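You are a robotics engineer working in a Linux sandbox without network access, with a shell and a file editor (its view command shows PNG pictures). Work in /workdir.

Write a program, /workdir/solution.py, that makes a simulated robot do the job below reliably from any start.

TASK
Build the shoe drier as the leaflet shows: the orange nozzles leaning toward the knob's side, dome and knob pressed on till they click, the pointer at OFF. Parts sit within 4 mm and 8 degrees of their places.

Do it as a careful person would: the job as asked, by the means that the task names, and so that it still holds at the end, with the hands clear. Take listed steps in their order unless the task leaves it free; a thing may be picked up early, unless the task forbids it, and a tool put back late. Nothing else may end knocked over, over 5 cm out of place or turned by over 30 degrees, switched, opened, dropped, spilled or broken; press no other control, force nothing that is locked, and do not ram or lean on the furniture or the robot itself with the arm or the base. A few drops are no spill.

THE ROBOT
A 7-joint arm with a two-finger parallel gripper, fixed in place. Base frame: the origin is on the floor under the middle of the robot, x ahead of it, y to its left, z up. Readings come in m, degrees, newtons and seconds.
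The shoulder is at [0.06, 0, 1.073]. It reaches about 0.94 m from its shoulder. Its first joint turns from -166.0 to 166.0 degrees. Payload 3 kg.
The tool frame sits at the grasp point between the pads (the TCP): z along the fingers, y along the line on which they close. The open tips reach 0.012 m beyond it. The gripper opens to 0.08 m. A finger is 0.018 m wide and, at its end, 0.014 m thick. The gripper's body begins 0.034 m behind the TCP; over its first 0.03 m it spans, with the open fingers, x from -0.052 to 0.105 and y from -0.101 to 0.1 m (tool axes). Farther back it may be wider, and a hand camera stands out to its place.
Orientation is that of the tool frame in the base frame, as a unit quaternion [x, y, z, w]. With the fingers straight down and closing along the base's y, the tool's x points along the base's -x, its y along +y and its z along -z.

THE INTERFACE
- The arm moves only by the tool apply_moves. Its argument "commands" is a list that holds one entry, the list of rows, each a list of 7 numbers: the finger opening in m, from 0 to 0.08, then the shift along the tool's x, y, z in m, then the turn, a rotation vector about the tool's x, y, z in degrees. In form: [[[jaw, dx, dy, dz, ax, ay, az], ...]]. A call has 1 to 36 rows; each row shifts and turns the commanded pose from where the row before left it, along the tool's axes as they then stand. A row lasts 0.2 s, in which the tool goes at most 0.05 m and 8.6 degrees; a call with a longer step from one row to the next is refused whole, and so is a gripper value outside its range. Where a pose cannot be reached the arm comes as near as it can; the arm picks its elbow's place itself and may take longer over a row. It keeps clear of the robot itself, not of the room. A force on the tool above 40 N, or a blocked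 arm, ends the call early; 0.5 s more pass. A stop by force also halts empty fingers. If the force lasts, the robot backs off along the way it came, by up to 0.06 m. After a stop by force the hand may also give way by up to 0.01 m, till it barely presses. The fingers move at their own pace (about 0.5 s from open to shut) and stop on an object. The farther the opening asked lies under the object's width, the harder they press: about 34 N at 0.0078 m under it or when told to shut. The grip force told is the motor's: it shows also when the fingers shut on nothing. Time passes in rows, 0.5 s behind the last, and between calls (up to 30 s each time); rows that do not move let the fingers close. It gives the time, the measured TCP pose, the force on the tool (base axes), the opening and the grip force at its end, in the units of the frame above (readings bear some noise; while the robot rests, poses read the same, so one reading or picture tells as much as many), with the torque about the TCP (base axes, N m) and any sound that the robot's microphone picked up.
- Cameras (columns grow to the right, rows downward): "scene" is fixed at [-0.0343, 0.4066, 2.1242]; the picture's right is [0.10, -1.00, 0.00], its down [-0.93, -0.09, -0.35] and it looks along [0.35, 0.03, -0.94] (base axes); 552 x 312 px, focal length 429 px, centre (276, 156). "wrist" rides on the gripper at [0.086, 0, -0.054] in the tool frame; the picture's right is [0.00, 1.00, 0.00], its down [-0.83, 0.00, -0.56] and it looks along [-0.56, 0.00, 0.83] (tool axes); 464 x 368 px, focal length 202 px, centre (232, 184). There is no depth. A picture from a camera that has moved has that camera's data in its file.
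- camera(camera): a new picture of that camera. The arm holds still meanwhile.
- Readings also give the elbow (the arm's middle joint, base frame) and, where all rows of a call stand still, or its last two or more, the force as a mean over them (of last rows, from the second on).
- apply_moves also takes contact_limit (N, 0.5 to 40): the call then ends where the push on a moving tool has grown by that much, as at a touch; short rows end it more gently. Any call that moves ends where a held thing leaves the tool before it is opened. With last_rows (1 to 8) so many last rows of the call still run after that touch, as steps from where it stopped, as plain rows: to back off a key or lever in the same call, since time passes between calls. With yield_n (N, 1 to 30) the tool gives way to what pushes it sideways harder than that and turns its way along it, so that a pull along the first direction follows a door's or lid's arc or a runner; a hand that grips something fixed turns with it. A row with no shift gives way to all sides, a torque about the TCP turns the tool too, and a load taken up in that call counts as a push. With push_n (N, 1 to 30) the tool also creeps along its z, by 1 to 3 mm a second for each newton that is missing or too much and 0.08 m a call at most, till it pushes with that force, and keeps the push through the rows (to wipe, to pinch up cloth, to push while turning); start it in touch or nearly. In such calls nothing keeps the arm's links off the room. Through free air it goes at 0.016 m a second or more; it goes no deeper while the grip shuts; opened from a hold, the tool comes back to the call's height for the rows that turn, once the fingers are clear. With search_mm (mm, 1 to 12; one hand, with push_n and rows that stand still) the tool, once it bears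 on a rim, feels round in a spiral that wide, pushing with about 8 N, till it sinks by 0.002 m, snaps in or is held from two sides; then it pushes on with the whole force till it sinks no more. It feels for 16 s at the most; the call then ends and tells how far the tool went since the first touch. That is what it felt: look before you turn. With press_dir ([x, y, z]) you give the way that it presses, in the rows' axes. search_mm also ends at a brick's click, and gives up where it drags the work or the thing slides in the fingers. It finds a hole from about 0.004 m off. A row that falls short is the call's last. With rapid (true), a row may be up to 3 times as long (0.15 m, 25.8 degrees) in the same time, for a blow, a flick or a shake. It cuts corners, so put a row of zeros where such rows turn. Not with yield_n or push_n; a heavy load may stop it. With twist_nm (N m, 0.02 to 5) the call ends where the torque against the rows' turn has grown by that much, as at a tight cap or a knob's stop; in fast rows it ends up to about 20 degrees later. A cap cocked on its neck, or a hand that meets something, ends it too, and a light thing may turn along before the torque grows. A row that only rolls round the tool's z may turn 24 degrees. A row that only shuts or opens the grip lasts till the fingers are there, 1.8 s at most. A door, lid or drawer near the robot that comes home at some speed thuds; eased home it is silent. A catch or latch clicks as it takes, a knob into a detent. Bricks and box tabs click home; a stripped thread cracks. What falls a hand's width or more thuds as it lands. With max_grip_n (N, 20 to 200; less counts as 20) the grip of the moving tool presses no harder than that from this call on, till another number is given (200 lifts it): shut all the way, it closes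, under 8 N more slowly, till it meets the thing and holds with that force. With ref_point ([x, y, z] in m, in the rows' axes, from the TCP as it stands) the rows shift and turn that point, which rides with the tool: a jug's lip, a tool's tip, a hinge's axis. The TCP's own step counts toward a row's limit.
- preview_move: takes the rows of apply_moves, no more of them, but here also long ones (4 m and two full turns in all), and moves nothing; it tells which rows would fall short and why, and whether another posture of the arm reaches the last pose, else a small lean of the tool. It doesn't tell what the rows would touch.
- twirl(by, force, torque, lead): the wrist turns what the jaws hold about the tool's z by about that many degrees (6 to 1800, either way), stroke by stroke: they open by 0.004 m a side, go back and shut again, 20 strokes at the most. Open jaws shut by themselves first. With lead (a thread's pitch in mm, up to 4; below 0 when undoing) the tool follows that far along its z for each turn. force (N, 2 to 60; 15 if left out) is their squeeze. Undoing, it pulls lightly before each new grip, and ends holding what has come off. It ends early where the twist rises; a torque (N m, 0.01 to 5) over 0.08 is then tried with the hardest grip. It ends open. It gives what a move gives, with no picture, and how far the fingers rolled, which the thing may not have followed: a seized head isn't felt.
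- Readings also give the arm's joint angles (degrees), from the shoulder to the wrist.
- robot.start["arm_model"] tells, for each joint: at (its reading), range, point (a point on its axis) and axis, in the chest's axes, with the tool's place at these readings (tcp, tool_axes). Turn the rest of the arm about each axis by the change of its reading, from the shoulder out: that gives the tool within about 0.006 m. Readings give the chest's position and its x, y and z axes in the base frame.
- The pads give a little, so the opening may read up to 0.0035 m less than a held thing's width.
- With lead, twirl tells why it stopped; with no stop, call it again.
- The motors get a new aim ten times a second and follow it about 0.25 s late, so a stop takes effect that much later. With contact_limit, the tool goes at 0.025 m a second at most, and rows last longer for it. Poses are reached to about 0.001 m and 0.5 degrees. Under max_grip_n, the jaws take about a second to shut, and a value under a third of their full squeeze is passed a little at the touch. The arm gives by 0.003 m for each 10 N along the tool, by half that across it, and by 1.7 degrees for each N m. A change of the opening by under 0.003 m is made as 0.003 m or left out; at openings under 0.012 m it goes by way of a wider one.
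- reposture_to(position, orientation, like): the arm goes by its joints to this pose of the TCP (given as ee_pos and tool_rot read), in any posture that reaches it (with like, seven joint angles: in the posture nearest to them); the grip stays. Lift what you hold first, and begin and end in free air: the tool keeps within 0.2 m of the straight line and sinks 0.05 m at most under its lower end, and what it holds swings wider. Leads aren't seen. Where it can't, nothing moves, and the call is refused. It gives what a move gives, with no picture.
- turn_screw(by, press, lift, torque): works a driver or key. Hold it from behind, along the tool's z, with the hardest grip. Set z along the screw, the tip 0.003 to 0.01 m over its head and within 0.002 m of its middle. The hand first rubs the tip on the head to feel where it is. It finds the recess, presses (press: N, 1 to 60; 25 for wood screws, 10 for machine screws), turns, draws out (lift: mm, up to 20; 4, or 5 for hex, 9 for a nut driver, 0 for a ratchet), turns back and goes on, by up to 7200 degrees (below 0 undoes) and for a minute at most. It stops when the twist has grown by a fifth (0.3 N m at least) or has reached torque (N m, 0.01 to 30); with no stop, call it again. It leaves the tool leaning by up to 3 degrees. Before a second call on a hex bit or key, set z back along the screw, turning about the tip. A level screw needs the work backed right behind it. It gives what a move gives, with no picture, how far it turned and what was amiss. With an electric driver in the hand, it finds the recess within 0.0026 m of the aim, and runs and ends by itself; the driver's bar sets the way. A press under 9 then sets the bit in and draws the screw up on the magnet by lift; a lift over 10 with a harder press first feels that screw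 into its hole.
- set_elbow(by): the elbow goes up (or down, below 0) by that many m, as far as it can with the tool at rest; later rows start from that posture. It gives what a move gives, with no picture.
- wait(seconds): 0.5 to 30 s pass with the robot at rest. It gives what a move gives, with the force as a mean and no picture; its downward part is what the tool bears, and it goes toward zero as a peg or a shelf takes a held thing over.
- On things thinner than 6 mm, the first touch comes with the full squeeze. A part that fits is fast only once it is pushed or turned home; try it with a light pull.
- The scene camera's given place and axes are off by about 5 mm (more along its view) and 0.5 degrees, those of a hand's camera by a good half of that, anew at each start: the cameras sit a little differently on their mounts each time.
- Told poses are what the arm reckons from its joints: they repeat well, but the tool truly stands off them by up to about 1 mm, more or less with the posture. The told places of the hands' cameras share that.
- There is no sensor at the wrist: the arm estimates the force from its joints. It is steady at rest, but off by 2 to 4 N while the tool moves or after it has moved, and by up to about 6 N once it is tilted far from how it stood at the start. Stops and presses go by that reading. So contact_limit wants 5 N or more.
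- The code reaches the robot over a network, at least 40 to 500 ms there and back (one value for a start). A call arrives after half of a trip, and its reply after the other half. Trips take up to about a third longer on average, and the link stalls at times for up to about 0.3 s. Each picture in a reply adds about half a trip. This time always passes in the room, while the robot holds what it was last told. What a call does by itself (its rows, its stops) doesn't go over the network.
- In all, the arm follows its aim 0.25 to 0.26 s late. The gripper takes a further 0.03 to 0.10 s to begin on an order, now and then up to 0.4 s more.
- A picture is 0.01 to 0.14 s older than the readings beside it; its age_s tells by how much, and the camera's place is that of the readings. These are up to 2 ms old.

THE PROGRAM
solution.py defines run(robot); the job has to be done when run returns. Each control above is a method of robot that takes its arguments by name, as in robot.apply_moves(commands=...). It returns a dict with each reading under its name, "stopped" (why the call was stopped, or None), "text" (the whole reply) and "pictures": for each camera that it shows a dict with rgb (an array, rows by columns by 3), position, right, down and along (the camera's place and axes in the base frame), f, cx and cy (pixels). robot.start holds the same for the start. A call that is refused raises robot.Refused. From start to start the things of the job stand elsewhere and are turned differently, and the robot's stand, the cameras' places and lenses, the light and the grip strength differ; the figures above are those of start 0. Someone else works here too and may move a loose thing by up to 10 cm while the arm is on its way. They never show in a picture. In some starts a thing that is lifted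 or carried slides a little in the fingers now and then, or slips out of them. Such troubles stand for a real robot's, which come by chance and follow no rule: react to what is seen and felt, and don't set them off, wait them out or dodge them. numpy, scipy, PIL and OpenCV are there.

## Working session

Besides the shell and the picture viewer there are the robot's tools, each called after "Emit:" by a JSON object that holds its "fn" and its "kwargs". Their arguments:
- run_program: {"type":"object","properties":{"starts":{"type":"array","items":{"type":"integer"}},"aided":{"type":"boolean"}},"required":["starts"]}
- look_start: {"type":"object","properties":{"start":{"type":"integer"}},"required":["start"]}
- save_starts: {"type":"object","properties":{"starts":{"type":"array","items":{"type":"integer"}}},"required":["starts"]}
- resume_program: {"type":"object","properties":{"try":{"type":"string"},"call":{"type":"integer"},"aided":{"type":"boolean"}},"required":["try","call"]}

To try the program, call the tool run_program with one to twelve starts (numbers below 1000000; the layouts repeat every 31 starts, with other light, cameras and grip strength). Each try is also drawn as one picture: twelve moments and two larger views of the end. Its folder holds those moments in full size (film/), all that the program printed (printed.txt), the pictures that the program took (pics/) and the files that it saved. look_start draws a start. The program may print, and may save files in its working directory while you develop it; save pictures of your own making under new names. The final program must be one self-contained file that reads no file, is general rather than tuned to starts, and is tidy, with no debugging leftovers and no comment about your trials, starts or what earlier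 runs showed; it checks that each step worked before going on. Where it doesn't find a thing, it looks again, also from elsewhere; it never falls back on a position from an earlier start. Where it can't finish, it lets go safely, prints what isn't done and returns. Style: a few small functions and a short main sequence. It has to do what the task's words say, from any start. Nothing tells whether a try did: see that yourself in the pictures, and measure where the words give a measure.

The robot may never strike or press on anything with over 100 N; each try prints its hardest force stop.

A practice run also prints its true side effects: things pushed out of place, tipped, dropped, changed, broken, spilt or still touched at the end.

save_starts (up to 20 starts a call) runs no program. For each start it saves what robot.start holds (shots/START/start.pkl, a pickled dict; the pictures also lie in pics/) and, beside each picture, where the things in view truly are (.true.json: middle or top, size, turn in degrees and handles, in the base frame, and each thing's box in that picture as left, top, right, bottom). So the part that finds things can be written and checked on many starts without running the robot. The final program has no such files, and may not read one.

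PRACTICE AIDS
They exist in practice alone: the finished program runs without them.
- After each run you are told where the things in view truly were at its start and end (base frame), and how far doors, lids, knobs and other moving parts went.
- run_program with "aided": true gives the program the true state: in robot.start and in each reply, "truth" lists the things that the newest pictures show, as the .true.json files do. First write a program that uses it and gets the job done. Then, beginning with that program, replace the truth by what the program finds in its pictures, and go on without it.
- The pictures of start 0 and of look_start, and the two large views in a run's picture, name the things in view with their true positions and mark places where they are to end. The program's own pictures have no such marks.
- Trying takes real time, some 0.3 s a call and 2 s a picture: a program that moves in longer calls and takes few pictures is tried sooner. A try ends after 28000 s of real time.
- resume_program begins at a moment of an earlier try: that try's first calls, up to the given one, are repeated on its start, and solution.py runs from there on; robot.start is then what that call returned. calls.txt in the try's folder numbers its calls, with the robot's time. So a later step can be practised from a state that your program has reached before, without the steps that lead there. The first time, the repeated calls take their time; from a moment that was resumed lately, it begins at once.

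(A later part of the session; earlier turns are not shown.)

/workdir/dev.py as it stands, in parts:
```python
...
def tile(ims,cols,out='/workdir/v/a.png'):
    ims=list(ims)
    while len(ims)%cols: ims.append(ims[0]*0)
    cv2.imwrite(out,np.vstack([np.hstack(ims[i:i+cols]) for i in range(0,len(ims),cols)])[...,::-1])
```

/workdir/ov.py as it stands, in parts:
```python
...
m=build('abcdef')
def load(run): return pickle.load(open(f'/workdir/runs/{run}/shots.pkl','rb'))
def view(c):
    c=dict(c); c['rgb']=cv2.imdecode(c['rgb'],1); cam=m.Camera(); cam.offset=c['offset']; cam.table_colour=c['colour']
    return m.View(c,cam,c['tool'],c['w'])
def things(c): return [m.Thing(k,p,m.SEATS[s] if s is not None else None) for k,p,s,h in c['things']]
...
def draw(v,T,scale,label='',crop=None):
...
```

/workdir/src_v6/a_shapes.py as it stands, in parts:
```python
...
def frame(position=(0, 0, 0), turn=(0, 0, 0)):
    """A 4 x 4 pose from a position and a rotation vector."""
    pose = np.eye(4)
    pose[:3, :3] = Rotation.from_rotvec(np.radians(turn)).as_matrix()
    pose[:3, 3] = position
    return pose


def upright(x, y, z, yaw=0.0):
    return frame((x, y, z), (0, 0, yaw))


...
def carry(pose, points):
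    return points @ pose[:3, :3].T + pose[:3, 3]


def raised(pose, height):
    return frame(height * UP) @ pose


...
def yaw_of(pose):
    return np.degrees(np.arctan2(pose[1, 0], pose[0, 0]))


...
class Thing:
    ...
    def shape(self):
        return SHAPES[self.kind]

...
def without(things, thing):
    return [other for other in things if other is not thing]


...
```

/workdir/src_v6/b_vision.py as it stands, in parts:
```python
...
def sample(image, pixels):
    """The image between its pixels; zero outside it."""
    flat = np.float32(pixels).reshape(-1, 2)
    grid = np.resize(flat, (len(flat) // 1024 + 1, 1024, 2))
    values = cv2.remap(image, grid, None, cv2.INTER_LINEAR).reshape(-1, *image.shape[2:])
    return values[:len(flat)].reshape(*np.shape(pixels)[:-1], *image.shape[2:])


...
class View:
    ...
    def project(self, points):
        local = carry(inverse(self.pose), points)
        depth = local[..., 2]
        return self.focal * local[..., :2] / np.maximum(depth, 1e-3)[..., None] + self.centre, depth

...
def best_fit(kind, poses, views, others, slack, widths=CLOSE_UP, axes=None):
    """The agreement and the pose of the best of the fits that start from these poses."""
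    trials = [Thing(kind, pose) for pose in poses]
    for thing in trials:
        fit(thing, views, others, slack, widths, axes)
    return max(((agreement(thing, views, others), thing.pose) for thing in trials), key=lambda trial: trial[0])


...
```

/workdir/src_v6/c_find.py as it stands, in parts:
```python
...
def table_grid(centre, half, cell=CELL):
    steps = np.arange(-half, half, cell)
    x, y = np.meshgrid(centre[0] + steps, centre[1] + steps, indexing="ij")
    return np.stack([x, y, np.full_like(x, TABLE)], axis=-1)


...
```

```bash
cd /workdir && cat src/c_find.py; cat t_find3.py; cat util.py
```

```text
# ---------------------------------------------------------------- finding things

CELL = 0.004
LEVELS = np.array([0.005, 0.015, 0.025, 0.038, 0.052, 0.068, 0.09, 0.115, 0.14, 0.158, 0.19])
YAWS = {"plug": [0], "dome": [0], "knob": [0], "shoe nozzle": range(0, 360, 30)}
ALIKE_AT_BOTH_ENDS = ["plug", "dome", "knob", "long duct", "short duct"]
MARKS = {"knob": np.linspace(0.005, 0.011, 7),  # radii along the white pointer
         "dome": np.linspace(0.005, 0.016, 5)}  # radii of the three dark vent rings and of the gaps between them
FALLS = {  # the turns that bring a part into the poses in which it may lie
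    "plug": [(0, 90, 0)], "dome": [(0, 90, 0)], "knob": [(0, 90, 0)], "collar": [],
    "long duct": [(0, 90, 0), (90, 0, 0)], "short duct": [(90, 0, 0), (0, 90, 0)], "glove nozzle": [(93.7, 0, 0)],
    "shoe nozzle": [(0, 89, 0), (0, -89, 0), (68, 0, 0), (-143, 0, 0)]}


def table_grid(centre, half, cell=CELL):
    steps = np.arange(-half, half, cell)
    x, y = np.meshgrid(centre[0] + steps, centre[1] + steps, indexing="ij")
    return np.stack([x, y, np.full_like(x, TABLE)], axis=-1)


def in_field(points):
    """Whether parts are sought there: clear of the robot's stand, and no farther than a rake reaches."""
    return (reach_of(points) > 0.33) & (reach_of(points) < 0.98)


def footprint(points, grow=0.0):
    """The points' outline from above, grown, as a mask of cells around the origin."""
    half = int((abs(points[:, :2]).max() + max(grow, 0)) / CELL) + 2
    mask = np.ones((8 * half + 4, 8 * half + 4), np.uint8)
    cv2.fillConvexPoly(mask, cv2.convexHull(np.int32(points[:, 1::-1] / CELL * 4 + 4 * half + 2)), 0)
    distance = cv2.distanceTransform(mask, cv2.DIST_L2, 3) * CELL / 4
    return cv2.resize(np.float32(distance <= grow), None, fx=0.25, fy=0.25, interpolation=cv2.INTER_AREA)


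def means(image, points):
    """For each cell, the image's mean under the points and in a band around them."""
    inner, outer = footprint(points, 0.002), footprint(points, 0.02)
    under, both = cv2.filter2D(image, -1, inner), cv2.filter2D(image, -1, outer)
    return under / inner.sum(), (both - under) / (outer.sum() - inner.sum())


def patches(thing):
    """Points of the thing's convex pieces, each with the colours that it may show."""
    skin = thing.shape.skin
    if thing.kind != "base":
        return [(skin, np.maximum(COLOUR_OF[thing.kind], WHITE + GREY))]
    top = skin[skin[:, 2] > 0.054]
    return [(skin, GREEN)] + [(top[np.linalg.norm(top[:, :2] * 1000 - at, axis=1) < radius], WHITE + GREY)
                              for places, radius in ((BIG_SOCKETS + [RING], 24), (GLOVE_SOCKETS, 18), ([SHAFT], 8))
                              for at in places]


def unexplained(view, known):
    """The view's colours without those that the known things account for."""
    shares = view.shares.copy()
    for thing in known:
        for points, colours in patches(thing):
            pixels, depth = view.project(carry(thing.pose, points))
            if np.any(depth > 0.03):
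                mask = np.zeros(shares.shape[:2], np.uint8)
                cv2.fillConvexPoly(mask, cv2.convexHull(np.int32(np.round(pixels[depth > 0.03]))), 1)
                shares[cv2.dilate(mask, np.ones((5, 5))) > 0] *= 1 - colours
    return shares


class Votes:
    """The colours that the views agree on above a part of the table, the known things left out."""

    def __init__(self, views, centre, half, known=()):
        self.views, self.grid = views, table_grid(centre, half)
        pictures, self.levels = [unexplained(view, known) for view in views], []
        for height in LEVELS:
            total = sum(sample(picture, view.project(self.grid + height * UP)[0])
                        for view, picture in zip(views, pictures))
            self.levels.append(total / np.maximum(total.sum(axis=-1, keepdims=True), min(len(views), 2.5)))

    def likeness(self, kind, rest):
        """For each cell, how much the space above it looks like this kind of thing resting so."""
        skin = carry(rest, SHAPES[kind].skin)
        if kind == "leaflet":
            under, around = means(self.levels[0] @ WOOD, skin)
            return around - 4 * under
        top, body, around, above = skin[:, 2].max(), [], [], []
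        for height, level in zip(LEVELS, self.levels):
            own = level @ COLOUR_OF[kind]
            section = footprint(skin[abs(skin[:, 2] - min(height, top)) < 0.005])
            if height < top:
                body.append(cv2.filter2D(own - 0.3 * (level @ WOOD), -1, section / section.sum()))
                around.append(own)
            elif top + 0.015 < height < top + 0.06:
                above.append(cv2.filter2D(own, -1, section / section.sum()))
        beyond = means(np.mean(around, axis=0), skin)[1] + 0.3 * sum(above) / max(len(above), 1)
        return np.mean(body, axis=0) - beyond

    def bare_places(self, area):
        """Places in this area of the table that show nothing but wood, and are handy for the arm."""
        wood = ndimage.uniform_filter(self.levels[0] @ WOOD, 15)[::4, ::4]
        grid = self.grid[::4, ::4]
        handy = (abs(reach_of(grid) - 0.57) < 0.16) & (abs(bearing_of(grid)) < HANDY_BEARING)
        return grid[(wood > 0.6) & (area.find_simplex(grid[..., :2]) >= 0) & handy]

    def guesses(self, kind, rests, known):
        """The likely places of such a thing, best first, each with its likeness and its best poses."""
        scores = np.array([self.likeness(kind, rest) for rest in rests])
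        best = scores.max(axis=0)
        field = in_field(self.grid) | (kind == "leaflet")
        cells = np.argwhere((best == ndimage.maximum_filter(best, 7)) & (best > 0.05) & field)
        for i, j in cells[np.argsort(-best[tuple(cells.T)])]:
            if not any(covers(thing, self.grid[i, j], 0.008) for thing in known):
                yield best[i, j], [frame(self.grid[i, j]) @ rests[n] for n in np.argsort(-scores[:, i, j])[:6]]


def covers(thing, place, margin):
    """Whether the thing's foot stands on this place of the table."""
    hull = cv2.convexHull(np.float32(thing.corners[thing.corners[:, 2] < thing.bottom + 0.026, :2]))
    return cv2.pointPolygonTest(hull, (float(place[0]), float(place[1])), True) > -margin


def apart(parts, known):
    """The parts that stand neither in a known thing nor in one that comes before them."""
    kept = []
    for part in parts:
        if not any(covers(other, part.middle, 0.004) for other in known + kept):
            kept.append(part)
    return kept


def standing(yaws):
    return [upright(0, 0, 0, yaw) for yaw in yaws]


def lying(kind, fall):
    pose = Thing(kind, frame(turn=fall)).resting(np.zeros(3))
    return [turned @ pose for turned in standing(range(0, 360, 10))]


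def best_views(views, point, count):
    """The nearest views that show this point."""
    def remoteness(view):
        pixel, depth = view.project(point)
        return depth + 10 * (sample(view.usable, pixel[None])[0] < 0.9)
    return sorted(views, key=remoteness)[:count]


def read_top(part, views, others):
    """How clearly the views show the marks on the top of a knob or a dome (below zero: a plain face),
    and the part's pose, which is turned to the pointer in the case of a knob."""
    angles, radii = np.arange(0, 360, 5), MARKS[part.kind]
    spokes = np.array([carry(upright(0, 0, part.shape.height, angle), np.outer(radii, (0, 1, 0))) for angle in angles])
    spokes, light, sight = carry(part.pose, spokes), np.zeros(spokes.shape[:2]), 0
    for view in views:
        pixels, depth = view.project(spokes)
        weight = max(0, unit(view.pose[:3, 3] - spokes[0, 0]) @ part.pose[:3, 2] - 0.3) * (0.3 / depth.mean()) ** 2
        rim, resolved = pixels[::6, -1], part.kind == "knob" or depth.mean() < 0.22
        if resolved and sample(view.usable, rim).min() > 0.9 and not hidden(view, rim, depth[::6, -1], others).any():
            light, sight = light + weight * np.log(sample(view.rgb, pixels).mean(axis=2) + 8), sight + weight
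    if part.kind == "dome":
        return light[:, 1::2].mean() - light[:, ::2].mean() - 0.12 * sight, part.pose
    light = ndimage.gaussian_filter1d(light.mean(axis=1) - np.median(light.mean(axis=1)), 2, mode="wrap")
    return light.max() - 0.25 * sight, part.pose @ upright(0, 0, 0, angles[light.argmax()] * bool(sight))


def settle(kind, poses, views, others):
    """The part on the table that fits the views best, starting from these poses, after its agreement with them."""
    trials = [Thing(kind, pose) for pose in poses]
    views = best_views(views, trials[0].middle, 5)
    near = views[0].project(trials[0].middle)[1] < 0.22
    for part in trials:
        fit(part, views, others, ON_TABLE, (6, 4) * int(near) + (3, 2, 1.5))
        if kind in MARKS:
            ends = [read_top(Thing(kind, pose), views, others) for pose in (part.pose, part.flipped())]
            part.pose = max(ends, key=lambda end: end[0])[1]
        fit(part, views, others, LYING if part.tilt > 5 else ON_TABLE, (1, 1), frame(part.middle))
    return max(((agreement(part, views, others), part) for part in trials), key=lambda trial: trial[0])


def nudged(poses, shift, turn, random):
    """The poses, each shifted and turned at random by about so much."""
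    steps = np.tile(np.eye(4), (len(poses), 1, 1))
    steps[:, :3, :3] = Rotation.from_rotvec(random.normal(0, turn, (len(poses), 3)), degrees=True).as_matrix()
    steps[:, :3, 3] = random.normal(0, shift, (len(poses), 3))
    return poses @ steps


def fit_freely(kind, poses, views, others, random):
    """The agreement and the part that fits best, starting from these poses and then from turns of the best."""
    trial = functools.partial(best_fit, kind, views=views, others=others, slack=ANYHOW, widths=(4, 3, 2, 1.5, 1))
    pose, middle = trial(poses)[1], frame(SHAPES[kind].middle)
    quarter_turns = np.array([frame(turn=turn) for turn in Rotation.create_group("O").as_rotvec(degrees=True)])
    for turn in (0, 25, 10):
        turns = nudged([frame()] * 14, 0.001, turn, random) if turn else quarter_turns
        pose = trial([pose, *pose @ middle @ turns @ inverse(middle)])[1]
    part = Thing(kind, pose)
    if kind in ALIKE_AT_BOTH_ENDS and part.tilt > 90:
        part.pose = part.flipped()
    return settle(kind, [part.straightened() if part.tilt < 7 else part.pose], views, others)


def find_tumbled(views, kind, known):
    """Such parts in any pose, as on the base or leaning on something, each after its likeness and agreement.
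    Random poses are nudged until the part covers its colour in all the views, and are then fitted."""
    random, shape = np.random.default_rng(0), SHAPES[kind]
    probes, size = random.choice(shape.skin, 60) - shape.middle, np.ptp(shape.skin, axis=0).max()
    signs = [cv2.GaussianBlur(unexplained(view, known) @ COLOUR_OF[kind] - 0.5 * view.shares @ (WOOD + GREEN),
                              (0, 0), 1) for view in views]

    def support(points):
        return np.mean([sample(sign, view.project(points)[0]) for view, sign in zip(views, signs)], axis=0)

    space = np.array([table_grid(SHOULDER, 1.0, 0.01) + z * UP for z in np.arange(0.01, 0.13, 0.01)])
    amount = ndimage.gaussian_filter(np.maximum(support(space), 0) ** 2 * in_field(space), 0.8)
    peaks = amount == ndimage.maximum_filter(amount, 7)
    for peak in space[peaks][np.argsort(-amount[peaks])[:5]]:
        poses, merits = nudged([frame(peak)] * 80, 0, 180, random), np.full(80, -np.inf)
        for step in np.geomspace(0.3, 0.03, 40):
            rivals = nudged(poses, step * size / 3, step * 40, random)
            theirs = support(rivals[:, None, :3, 3] + probes @ rivals[:, :3, :3].transpose(0, 2, 1)).mean(axis=1)
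            poses[theirs > merits], merits = rivals[theirs > merits], np.maximum(theirs, merits)
        if merits.max() > 0.15:
            starts = poses[np.argsort(-merits)[:40:2]] @ frame(-shape.middle)
            yield merits.max(), *fit_freely(kind, starts, best_views(views, peak, 5), known, random)


def find_parts(votes, kind, count, known):
    """Up to so many parts of this kind, besides the known things. Where too few stand on the table,
    they are sought lying on it, and then in any pose."""
    trials, sure = [], []
    for rests in [standing(YAWS.get(kind, range(0, 180, 30)))] + [lying(kind, fall) for fall in FALLS[kind]]:
        if len(sure) < count:
            for likeness, poses in itertools.islice(votes.guesses(kind, rests, known + sure), count - len(sure) + 2):
                score, part = settle(kind, poses, votes.views, known + sure)
                if score + likeness / 2 > 0.4 and (score > 0.42 or not part.fallen):
                    trials.append((likeness, score, part))
            sure = apart([part for _, score, part in trials if score > 0.6 and not part.fallen], known)
    trials = [trial for trial in trials if apart([trial[2]], known)]
    sure = apart([part for _, score, part in trials if score > 0.6], [])
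    if len(sure) < count:
        trials += [(likeness / 2, score - 0.06, part)
                   for likeness, score, part in find_tumbled(votes.views, kind, known + sure)
                   if score > 0.5 and apart([part], loose(known))]
    return apart([part for _, _, part in sorted(trials, key=lambda trial: -trial[0] - 4 * trial[1])], [])[:count]


def find_base(views, place, seats):
    """The pose of the base near this place, with parts on these seats. Fitting the bare base also tells
    how the camera sits on its mount."""
    camera, offset, trials = views[0].camera, views[0].camera.offset, []
    guesses = Votes(views, place, 0.35).guesses("base", standing(range(0, 180, 4)), [])
    for (_, poses), turn in itertools.product(itertools.islice(guesses, 3), (0, 180)):
        (base, *parts), camera.offset = assembly(poses[0] @ upright(0, 0, 0, turn), seats), offset
        fit(base, views, parts, ON_TABLE, (8, 6, 5) + CLOSE_UP, camera_slack=FIXED if seats else ON_MOUNT)
        things = assembly(base.pose, seats)
        scores = [agreement(thing, views, things) for thing in things]
        if scores[0] > 0.35:
            trials.append((sum(scores), base.pose, camera.offset))
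    _, pose, camera.offset = max(trials, key=lambda trial: trial[0], default=(0, None, offset))
    if pose is None:
        raise Trouble("the drier's base was not found")
    return upright(*pose[:2, 3], TABLE, yaw_of(pose))


def find_leaflet(views, drier):
    """The leaflet's board, which faces the robot from behind the drier; a list of one or none."""
    rests = standing(bearing_of(drier[0].middle) - 90 + np.arange(-36, 37, 3))
    for _, poses in Votes(views, drier[0].middle, 0.6, drier).guesses("leaflet", rests, drier):
        leaflet = Thing("leaflet", poses[0])
        fit(leaflet, views, drier, ON_TABLE, (6, 4, 3, 2, 1))
        return [leaflet]
    return []


def rough_base_place(view):
    """Where a view from high above shows the most green within the arm's reach."""
    grid = table_grid(SHOULDER, 0.9, 0.01)
    pixels = view.project(grid + 0.055 * UP)[0]
    colour = log_colour(sample(view.rgb, pixels))
    seen = (sample(view.usable, pixels) > 0.9) & (abs(reach_of(grid) - 0.65) < 0.25)
    colour -= np.median(colour[seen], axis=0)
    green = seen & (colour[..., 1] < -0.15) & (abs(colour[..., 1] + colour[..., 2] + 0.27) < 0.14)
    amount = ndimage.uniform_filter(np.float32(green), 17)
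    return grid[np.unravel_index(amount.argmax(), amount.shape)]

"""t_find3.py RUNPREFIX... : every distinct survey of these runs through the finder"""
from t_find2 import *
def jobs(prefixes):
    for p in prefixes:
        for f in sorted(glob.glob(f'runs/{p}*/shots.pkl')):
            S=pickle.load(open(f,'rb')); i=0; last=None; same=0
            while i+9<=len(S):
                if all(c['name'].startswith('survey') for c in S[i:i+9]):
                    tr=truths(S[i:i+9]); seats=tuple(s for _,_,s,_ in S[i]['things'] if s is not None)
                    key=(seats,sorted((t['name'],round(t['centre'][0],2),round(t['centre'][1],2)) for t in tr if t['foot_top_z'][0]<.75))
                    same=same+1 if key==last else 0; last=key
                    if same<2 and len(seats)<13 and tr: yield f.split('/')[1],i
                    i+=9
                else: i+=1
def check(arg):
    run,i=arg; S=load(run)[i:i+9]; seats=[m.SEATS[s] for _,_,s,_ in S[0]['things'] if s is not None]; t0=time.time()
    try: job,V,tr=survey(S,seats,fresh=i==0)
    except Exception as e: return f'{run}:{i} EXC {e!r}'
    out=[]; left=m.loose(job.things)
    if sum(bool(t.seat) for t in job.things)<len(seats): out.append('REFUTED '+str([s.kind for s in seats if all(t.seat is not s for t in job.things)]))
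    for t in tr:
        k=NAMES[t['name']]
        if k in('leaflet','base') or any(x.seat and x.kind==k and np.linalg.norm(x.middle-t['centre'])<.02 for x in job.things): continue
        b=min([x for x in left if x.kind==k],key=lambda x:np.linalg.norm(x.middle-t['centre']),default=None)
        d=np.linalg.norm(b.middle-t['centre']) if b else 9
        if d<.03:
            left.remove(b); e=abs(b.tilt-t['tilt'])
            if k in m.REVERSIBLE: e=min(e,abs(180-b.tilt-t['tilt']))
            if d>.006 or e>6: out.append(f'BAD {k} d{d*1000:.0f} tilt {b.tilt:.0f}/{t["tilt"]}')
        else: out.append(f'MISSED {k} r{m.reach_of(np.array(t["centre"])):.2f} z{t["centre"][2]} tilt {t["tilt"]}')
    for x in left: out.append(f'FALSE {x.kind} r{m.reach_of(x.middle):.2f} tilt {x.tilt:.0f} a{m.agreement(x,m.best_views(V,x.middle,5),job.things):.2f}')
    return f'{run}:{i} t{time.time()-t0:.0f} '+'; '.join(out)
if __name__=='__main__':
    import multiprocessing as mp
    J=[(a.split(':')[0],int(a.split(':')[1])) for a in sys.argv[1:] if ':' in a]+list(jobs([a for a in sys.argv[1:] if ':' not in a])); print(len(J),flush=True)
    with mp.Pool(2) as p:
        for l in p.imap(check,J): print(l,flush=True)
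import pickle,cv2,numpy as np,json
def load(s): return pickle.load(open(f'/workdir/shots/{s}/start.pkl','rb'))
def truth(s): return json.load(open(f'/workdir/shots/{s}/pics/000_scene.true.json'))['things']
def proj(c,P):
    d=np.asarray(P,float)-np.asarray(c['position'])
    z=d@np.asarray(c['along'])
    return np.stack([c['cx']+c['f']*(d@np.asarray(c['right']))/z,c['cy']+c['f']*(d@np.asarray(c['down']))/z],-1)
def ortho(c,z,x0,x1,y0,y1,res):
    xs=np.arange(x1,x0,-res); ys=np.arange(y1,y0,-res)
    X,Y=np.meshgrid(xs,ys,indexing='ij')
    uv=proj(c,np.stack([X,Y,X*0+z],-1)).astype(np.float32)-0.5
    return cv2.remap(c['rgb'],uv[...,0],uv[...,1],cv2.INTER_CUBIC)
```

```bash
cd /workdir && export OMP_NUM_THREADS=1 OPENBLAS_NUM_THREADS=1 && python - <<'E'
from ov import *
S=load('040_start126')
for i in range(27,37):
    c=S[i]
    tr=[t for t in c['truth'] if 'knob' in t['name']]
    k=[p for kk,p,s,h in c['things'] if kk=='knob']
    print(i,c['name'],[(t['yaw'],t['centre'],t['tilt']) for t in tr],[round(m.yaw_of(p),1) for p in k], round(m.yaw_of(c['things'][0][1]),1), round(m.yaw_of(c['tool']),1))
print(tr)
E
python ov.py 040_start126 -29,-30,-31,-32,-33,-35 4 3 "(152,110,312,260)"
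```

```text
27 line_up dome [(108.0, [0.491, 0.25, 0.75], 0)] [np.float64(110.6)] 57.3 -122.3
28 sits dome [(108.0, [0.491, 0.25, 0.75], 0)] [np.float64(110.6)] 57.3 -123.1
29 inspect knob [(108.0, [0.491, 0.25, 0.75], 0)] [np.float64(110.6)] 57.3 -84.6
30 inspect knob [(108.0, [0.491, 0.25, 0.75], 0)] [np.float64(108.5)] 57.3 -86.1
31 mount knob [(47.0, [0.561, 0.56, 0.862], 0)] [np.float64(57.0)] 57.3 -138.1
32 line_up knob [(51.0, [0.561, 0.561, 0.822], 1)] [np.float64(57.4)] 57.3 -134.1
33 sits knob [(50.0, [0.561, 0.56, 0.807], 0)] [np.float64(57.8)] 57.3 -132.1
34 sits knob [(50.0, [0.561, 0.56, 0.807], 0)] [np.float64(56.9)] 57.4 -133.2
35 sits knob [(50.0, [0.561, 0.56, 0.807], 0)] [np.float64(55.2)] 57.3 -129.9
36 inspect collar [(50.0, [0.561, 0.56, 0.807], 0)] [np.float64(57.4)] 57.4 54.3
[{'name': 'timer knob', 'centre': [0.561, 0.56, 0.807], 'size': [0.029, 0.029, 0.02], 'yaw': 50.0, 'tilt': 0, 'foot_top_z': [0.797, 0.817]}]
```

View /workdir/v/a.png

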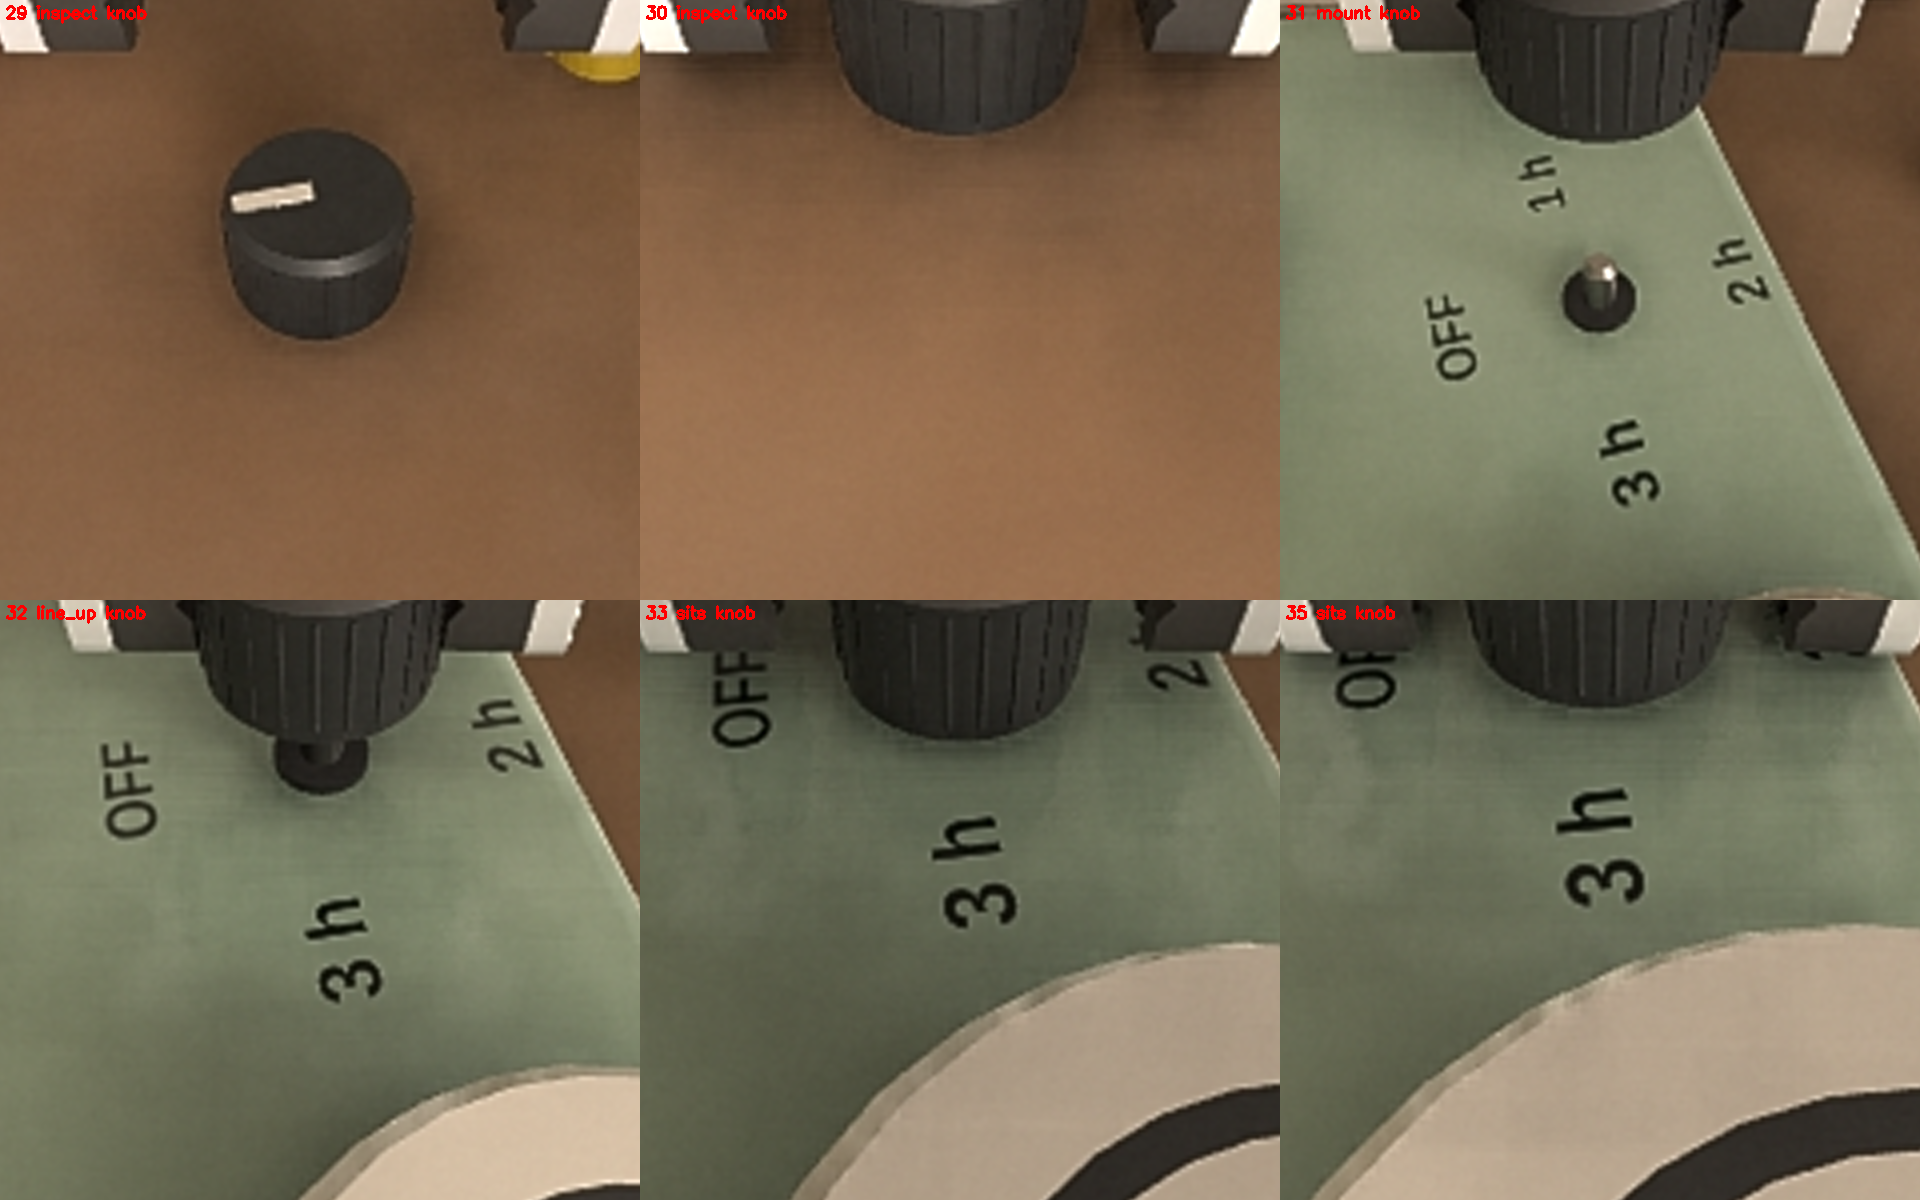

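```bash
cd /workdir && export OMP_NUM_THREADS=1 OPENBLAS_NUM_THREADS=1 && cat > t_knob.py <<'E'
from ov import *
import glob
out=[]
for f in sorted(glob.glob('runs/0[2-4]*/shots.pkl')):
    if f<'runs/025': continue
    S=pickle.load(open(f,'rb'))
    for i,c in enumerate(S):
        if c['name'] in ('mount knob','line_up knob','sits knob','set_down knob') or c['name']=='inspect knob':
            tr=[t for t in c['truth'] or [] if 'knob' in t['name']]
            if tr: out.append((f.split('/')[1],i,c,tr[0]))
pickle.dump(out,open('knob.pkl','wb')); print(len(out))
E
python t_knob.py; python ov.py 040_start126 -30,-31,-32,31,32,33 5 3 "(172,50,292,150)"
```

```text
256
```

View /workdir/v/a.png

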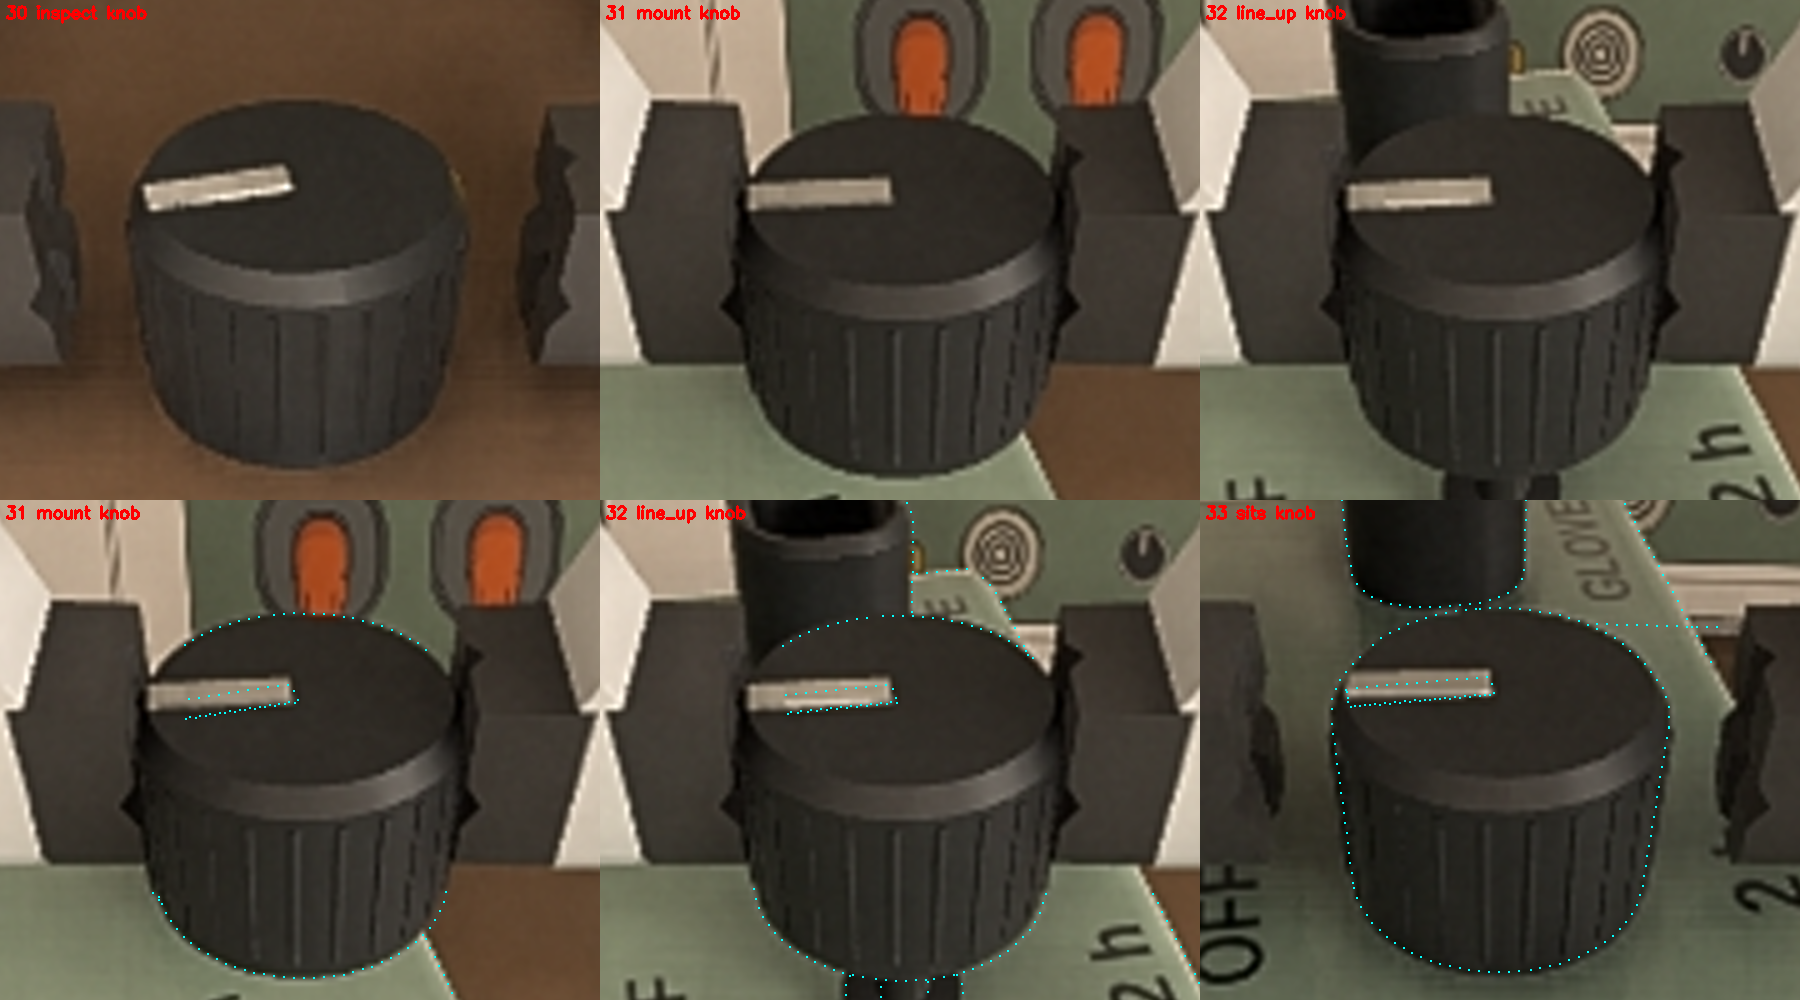

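```bash
cd /workdir && export OMP_NUM_THREADS=1 OPENBLAS_NUM_THREADS=1 && cat > t_knob2.py <<'E'
from ov import *
K=pickle.load(open('knob.pkl','rb'))
def pointed(knob, view, R=0.012):
    top = m.table_grid(np.zeros(3), R, 0.0002) * (1,1,0) 
    top = top[np.linalg.norm(top, axis=-1) < R]
    light = m.sample(view.rgb, view.project(m.carry(knob.pose, top + knob.shape.height * m.UP))[0]).mean(axis=1)
    bar = top[light > 0.6 * np.median(light) + 0.4 * np.percentile(light, 97), :2]
    way = np.linalg.eigh(np.cov(bar.T))[1][:, 1]
    way *= np.sign(way @ bar.mean(axis=0))
    return knob.pose @ m.upright(0, 0, 0, np.degrees(np.arctan2(-way[0], way[1]))), np.degrees(np.arctan2(-bar.mean(0)[0], bar.mean(0)[1])), np.sqrt(np.linalg.eigvalsh(np.cov(bar.T)))*1000
w=lambda a:(a+180)%360-180
rows=[]
for run,i,c,t in K:
    if c['name']=='inspect knob' or t['tilt']>10: continue
    v=view(c); T=things(c); k=[x for x in T if x.kind=='knob'][0]
    if c['name']=='sits knob': sc,p=m.best_fit('knob',[k.pose],[v],m.without(T,k),m.ON_SEAT)
    else:
        sc,p=max((m.best_fit('knob',[m.raised(k.pose,-d)],[v],m.without(T,k),m.IN_HAND,axes=m.frame(c['tool'][:3,3])) for d in (0,.004,.008)),key=lambda x:x[0])
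    q,cen,sd=pointed(m.Thing('knob',p),v)
    rows.append((w(m.yaw_of(k.pose)-t['yaw']),w(m.yaw_of(p)-t['yaw']),w(m.yaw_of(q)-t['yaw']),w(m.yaw_of(p)+cen-t['yaw'])))
    if abs(rows[-1][2])>1.5 or abs(rows[-1][1])>3.5: print(run,i,c['name'],'a%.2f'%sc,np.round(rows[-1],1),np.round(sd,2))
R=np.array(rows); print(len(R),R.mean(0),R.std(0),abs(R).max(0))
E
python t_knob2.py
```

```text
025_start103 43 line_up knob a0.75 [-1.3 -1.6 -2.5 -2.4] [0.99 3.18]
025_start93 21 mount knob a0.77 [  2.4   2.7 -27.7  25. ] [2.39 6.19]
025_start93 22 line_up knob a0.76 [  2.8   2.8 -19.4  14.1] [1.78 5.87]
025_start93 23 sits knob a0.74 [  2.7   4.2 -29.4  31.2] [2.34 6.38]
025_start96 21 set_down knob a0.76 [-1.2 -1.3 -4.8 -1.9] [1.29 3.28]
025_start98 21 mount knob a0.74 [ 4.3  0.9 -2.2  4. ] [1.1  3.37]
025_start98 22 line_up knob a0.73 [ 1.1 -1.  -2.5  2.7] [1.12 3.34]
025_start98 23 line_up knob a0.73 [-0.8 -1.5 -2.5  2.5] [1.13 3.33]
030_start105 21 mount knob a0.77 [-0.2 -1.2 -1.7  1.5] [1.   3.29]
030_start105 22 line_up knob a0.74 [-1.4 -1.5 -1.8  1.1] [1.   3.29]
030_start106 21 mount knob a0.81 [4.1 3.8 0.2 4.8] [0.99 3.16]
030_start106 22 line_up knob a0.78 [3.8 3.8 0.6 4.6] [0.99 3.17]
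030_start106 23 sits knob a0.37 [ 3.4  4.4 -1.6 29.4] [1.03 2.9 ]
030_start107 21 mount knob a0.76 [ 0.4 -0.8 -4.  -2.6] [1.19 3.1 ]
030_start108 23 sits knob a0.32 [ -1.6  -1.7   2.2 -23.4] [1.07 2.28]
030_start109 21 mount knob a0.79 [  0.8   1.  -40.9  22.5] [2.16 5.74]
030_start109 22 line_up knob a0.75 [  0.6   0.7 -40.8  26.4] [2.17 6.08]
030_start109 23 sits knob a0.74 [  0.7  -0.1 -31.4   9.9] [1.97 4.91]
030_start110 31 mount knob a0.79 [4.  3.7 0.8 5. ] [0.98 3.28]
030_start110 32 line_up knob a0.81 [4.2 4.1 1.1 5. ] [1.   3.28]
030_start110 33 sits knob a0.28 [   2.7    0.6 -134.  -156. ] [1.71 8.9 ]
030_start113 34 line_up knob a0.76 [ 0.3  1.1  1.7 -0.9] [0.99 3.29]
030_start114 23 sits knob a0.34 [  2.3   0.6 -12.4  25.7] [2.47 3.21]
030_start98 21 mount knob a0.75 [ 2.5 -0.7 -2.4  2.8] [1.14 3.31]
030_start98 22 line_up knob a0.73 [-0.9 -1.8 -2.7  2.4] [1.16 3.33]
030_start98 23 sits knob a0.30 [-1.7 -1.9 -3.5 63.4] [1.23 4.03]
031_start117 33 sits knob a0.29 [  -0.8   -1.  -156.5 -101.8] [2.07 9.45]
031_start119 21 mount knob a0.79 [   0.5   -0.4 -122.9  -38.1] [2.64 5.72]
031_start119 22 line_up knob a0.75 [   0.     0.  -125.6  -37.1] [2.56 5.89]
031_start119 23 sits knob a0.78 [ -0.6  -0.2  50.8 -31.3] [2.47 5.77]
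031_start120 25 mount knob a0.72 [-0.1  0.6 -2.1  2.9] [1.06 3.5 ]
040_start124 45 sits knob a0.56 [-1.9  5.3 -0.8 -3.3] [0.99 3.34]
040_start126 31 mount knob a0.69 [10.   6.5  0.4  1.3] [1.16 3.14]
040_start126 32 line_up knob a0.68 [6.4 4.8 1.5 0.9] [1.21 3.1 ]
040_start127 21 mount knob a0.71 [ 0.9  1.4  1.9 -0.5] [1.02 3.07]
040_start127 22 line_up knob a0.67 [ 1.3  1.6  2.2 -0.5] [1.02 3.05]
040_start127 23 sits knob a0.31 [   2.1    5.3 -145.3  -61.1] [1.9  5.09]
040_start149 30 mount knob a0.62 [-0.6  0.1 -7.1  2.8] [1.22 4.25]
040_start151 22 mount knob a0.81 [-4.4 -5.7 -1.7 -7.2] [1.08 3.17]
040_start151 23 line_up knob a0.78 [-5.2 -5.5 -1.1 -6.1] [1.1  3.19]
040_start153 21 mount knob a0.71 [0.4 0.5 1.6 1. ] [1.07 3.17]
138 [ 0.30982547  0.12949334 -6.34321797 -1.24376438] [ 2.10804166  1.80347296 26.66801624 20.53748478] [  9.97218643   6.45490853 156.53265406 155.96863739]
```

```bash
cd /workdir && export OMP_NUM_THREADS=1 OPENBLAS_NUM_THREADS=1 && python - <<'E'
from ov import *
K=pickle.load(open('knob.pkl','rb'))
want=[('025_start93',21),('030_start109',21),('031_start119',21),('025_start96',21),('025_start98',21),('030_start107',21),('040_start149',30),('040_start151',22),('030_start106',21),('030_start110',31),('040_start127',21),('031_start120',25)]
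tile([draw(view(c),[],4,f'{r} {i}',(172,50,292,150)) for r,i,c,t in K if (r,i) in want],4)
E
```

```text
(no output)
```

View /workdir/v/a.png

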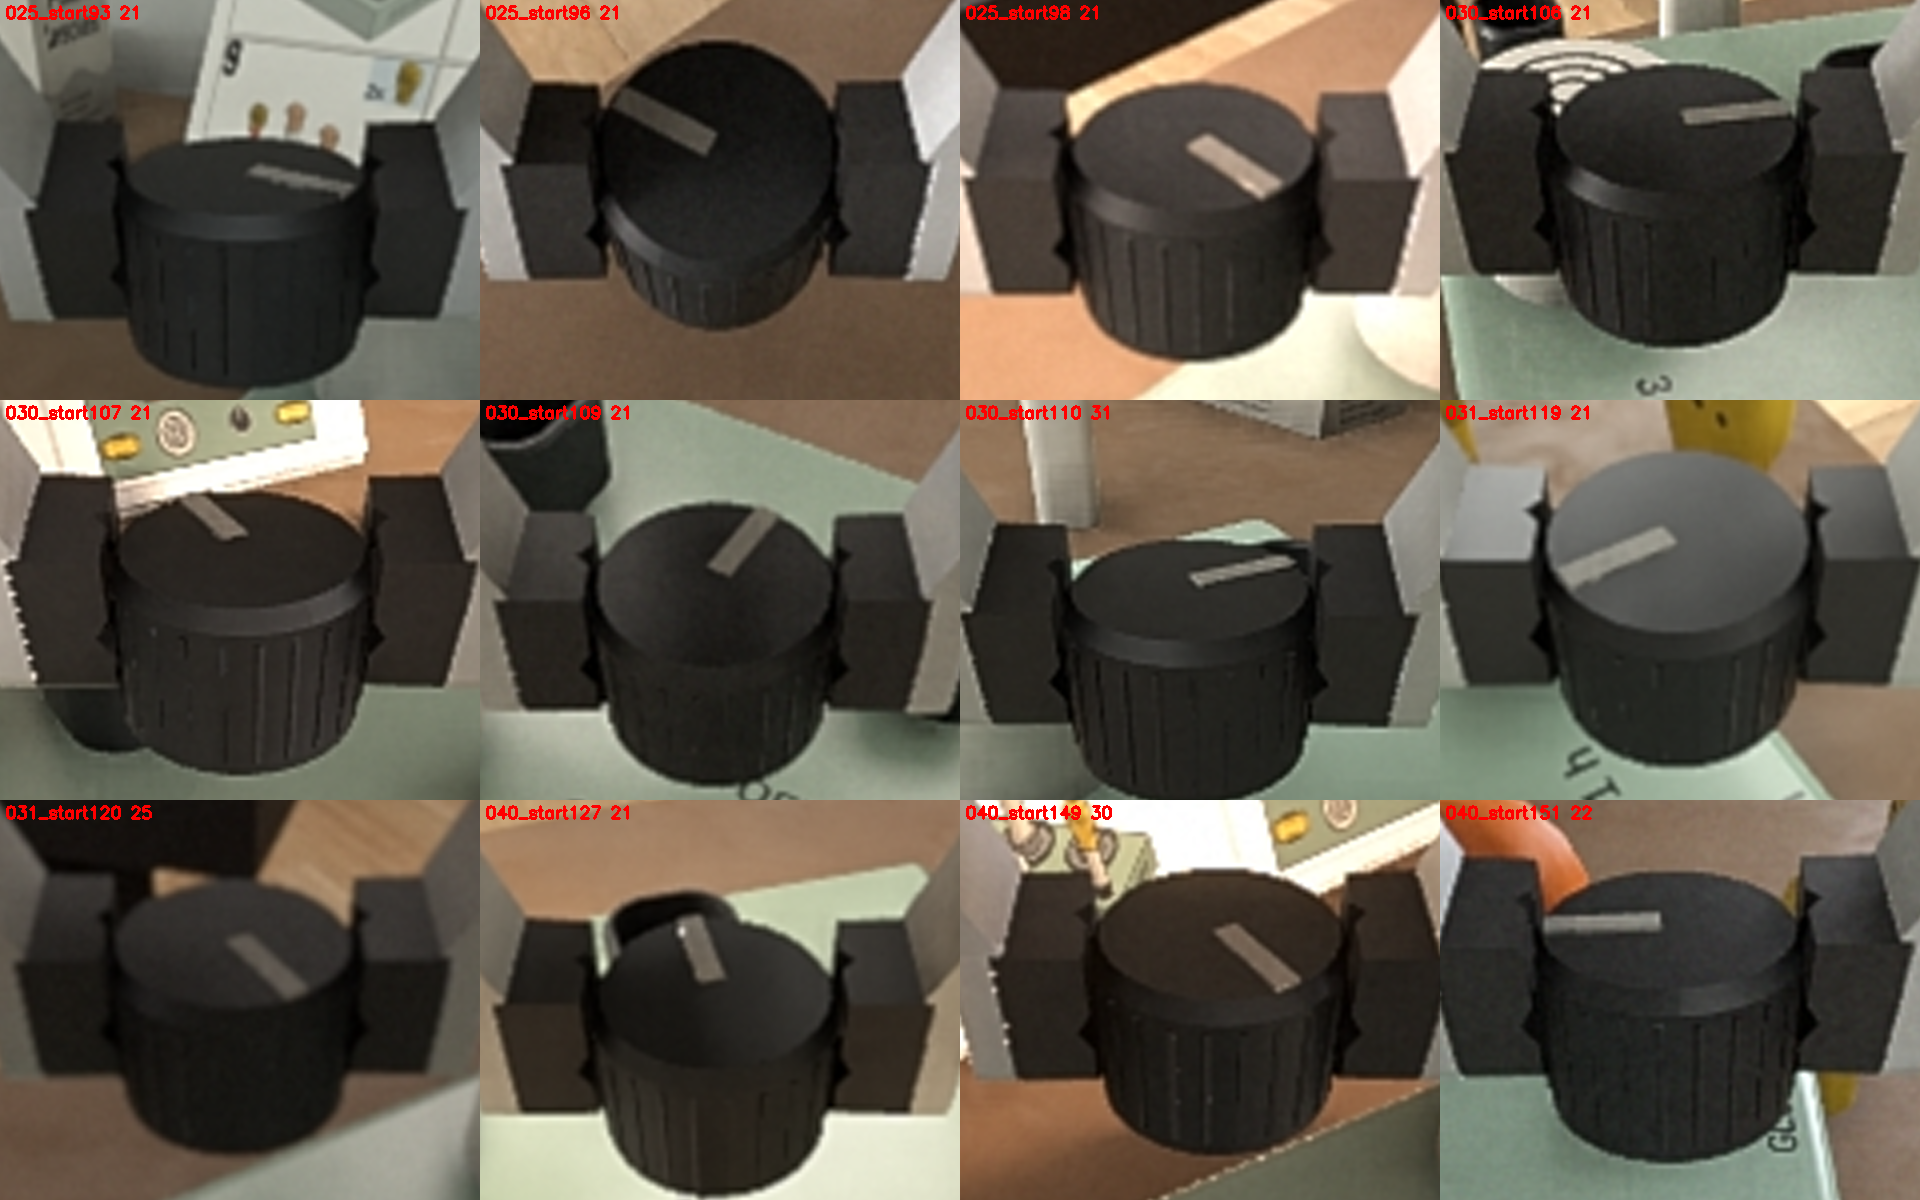

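```bash
cd /workdir && export OMP_NUM_THREADS=1 OPENBLAS_NUM_THREADS=1 && cat > t_knob2.py <<'E'
from ov import *
import itertools
K=pickle.load(open('knob.pkl','rb'))
def pointed(pose, view, a=0.001,b=0.0019,z=0.0204,r0=0.0025,r1=0.0115):
    bar = np.array([[(x, y, z) for y in np.linspace(r0, r1, 16)] for x in (-b, -a, a, b)])
    turns, shifts = np.arange(-30, 30.1, 0.5), np.outer(np.linspace(-0.0015, 0.0015, 21), (1, 0, 0))
    points = np.array([m.carry(pose @ m.upright(0, 0, 0, turn), bar + shifts[:, None, None]) for turn in turns])
    light = np.log(m.sample(view.rgb, view.project(points)[0]).mean(axis=-1) + 8).mean(axis=-1)
    s=(light @ (-1, 1, 1, -1)).max(axis=1)
    return pose @ m.upright(0, 0, 0, turns[s.argmax()]), s.max()
w=lambda a:(a+180)%360-180
import os
if not os.path.exists('knobfit.pkl'):
    F=[]
    for run,i,c,t in K:
        if c['name']=='inspect knob' or t['tilt']>10: continue
        v=view(c); T=things(c); k=[x for x in T if x.kind=='knob'][0]
        if c['name']=='sits knob': sc,p=m.best_fit('knob',[k.pose,m.upright(*t['centre'][:2],.797,m.yaw_of(k.pose))],[v],m.without(T,k),m.ON_SEAT)
        else: sc,p=max((m.best_fit('knob',[m.raised(k.pose,-d)],[v],m.without(T,k),m.IN_HAND,axes=m.frame(c['tool'][:3,3])) for d in (0,.004,.008)),key=lambda x:x[0])
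        F.append((run,i,c,t,sc,p))
    pickle.dump(F,open('knobfit.pkl','wb'))
F=[f for f in pickle.load(open('knobfit.pkl','rb')) if f[4]>.45]
V=[view(f[2]) for f in F]
for kw in [{},dict(a=.0008,b=.002),dict(a=.0011,b=.0017),dict(r1=.0105),dict(r0=.002,r1=.012),dict(z=.0208)]:
    R=[pointed(f[5],v,**kw) for f,v in zip(F,V)]
    e=np.array([w(m.yaw_of(r[0])-f[3]['yaw']) for r,f in zip(R,F)])
    print(kw,len(e),e.mean().round(2),e.std().round(2),abs(e).max().round(1),'min contrast %.2f'%min(r[1] for r in R),[(f[0],f[1],round(x,1)) for f,x in zip(F,e) if abs(x)>2.5][:6])
e=np.array([w(m.yaw_of(f[5])-f[3]['yaw']) for f in F]); print('fit',e.std(),abs(e).max())
E
python t_knob2.py
```

```text
{} 138 -0.49 1.78 11.5 min contrast 0.55 [('025_start101', 23, np.float64(2.6)), ('025_start98', 21, np.float64(-5.1)), ('025_start98', 22, np.float64(-5.0)), ('025_start98', 23, np.float64(-5.5)), ('030_start105', 21, np.float64(-2.7)), ('030_start105', 23, np.float64(-2.6))]
{'a': 0.0008, 'b': 0.002} 138 -0.37 1.71 10.5 min contrast 0.69 [('025_start98', 21, np.float64(-5.1)), ('025_start98', 22, np.float64(-5.0)), ('025_start98', 23, np.float64(-7.5)), ('030_start114', 21, np.float64(-4.2)), ('030_start98', 21, np.float64(-2.7)), ('030_start98', 22, np.float64(-5.3))]
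{'a': 0.0011, 'b': 0.0017} 138 -0.45 2.0 12.0 min contrast 0.37 [('025_start101', 23, np.float64(4.1)), ('025_start95', 21, np.float64(-3.3)), ('025_start95', 22, np.float64(-3.1)), ('025_start98', 21, np.float64(-8.6)), ('025_start98', 22, np.float64(-3.5)), ('025_start98', 23, np.float64(-4.5))]
{'r1': 0.0105} 138 -0.41 1.83 10.5 min contrast 0.53 [('025_start101', 23, np.float64(2.6)), ('025_start95', 21, np.float64(-2.8)), ('025_start98', 21, np.float64(-4.1)), ('025_start98', 22, np.float64(-5.0)), ('025_start98', 23, np.float64(-6.0)), ('030_start105', 22, np.float64(-3.0))]
{'r0': 0.002, 'r1': 0.012} 138 -0.41 1.79 11.0 min contrast 0.55 [('025_start98', 21, np.float64(-6.1)), ('025_start98', 22, np.float64(-6.5)), ('025_start98', 23, np.float64(-6.5)), ('030_start105', 21, np.float64(-2.7)), ('030_start98', 21, np.float64(-4.2)), ('030_start98', 22, np.float64(-4.3))]
{'z': 0.0208} 138 -0.48 1.78 10.0 min contrast 0.56 [('025_start101', 23, np.float64(2.6)), ('025_start98', 21, np.float64(-5.6)), ('025_start98', 22, np.float64(-5.0)), ('025_start98', 23, np.float64(-6.0)), ('030_start114', 23, np.float64(-3.0)), ('030_start98', 21, np.float64(-2.7))]
fit 1.7874335263584997 6.84841441544819
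```

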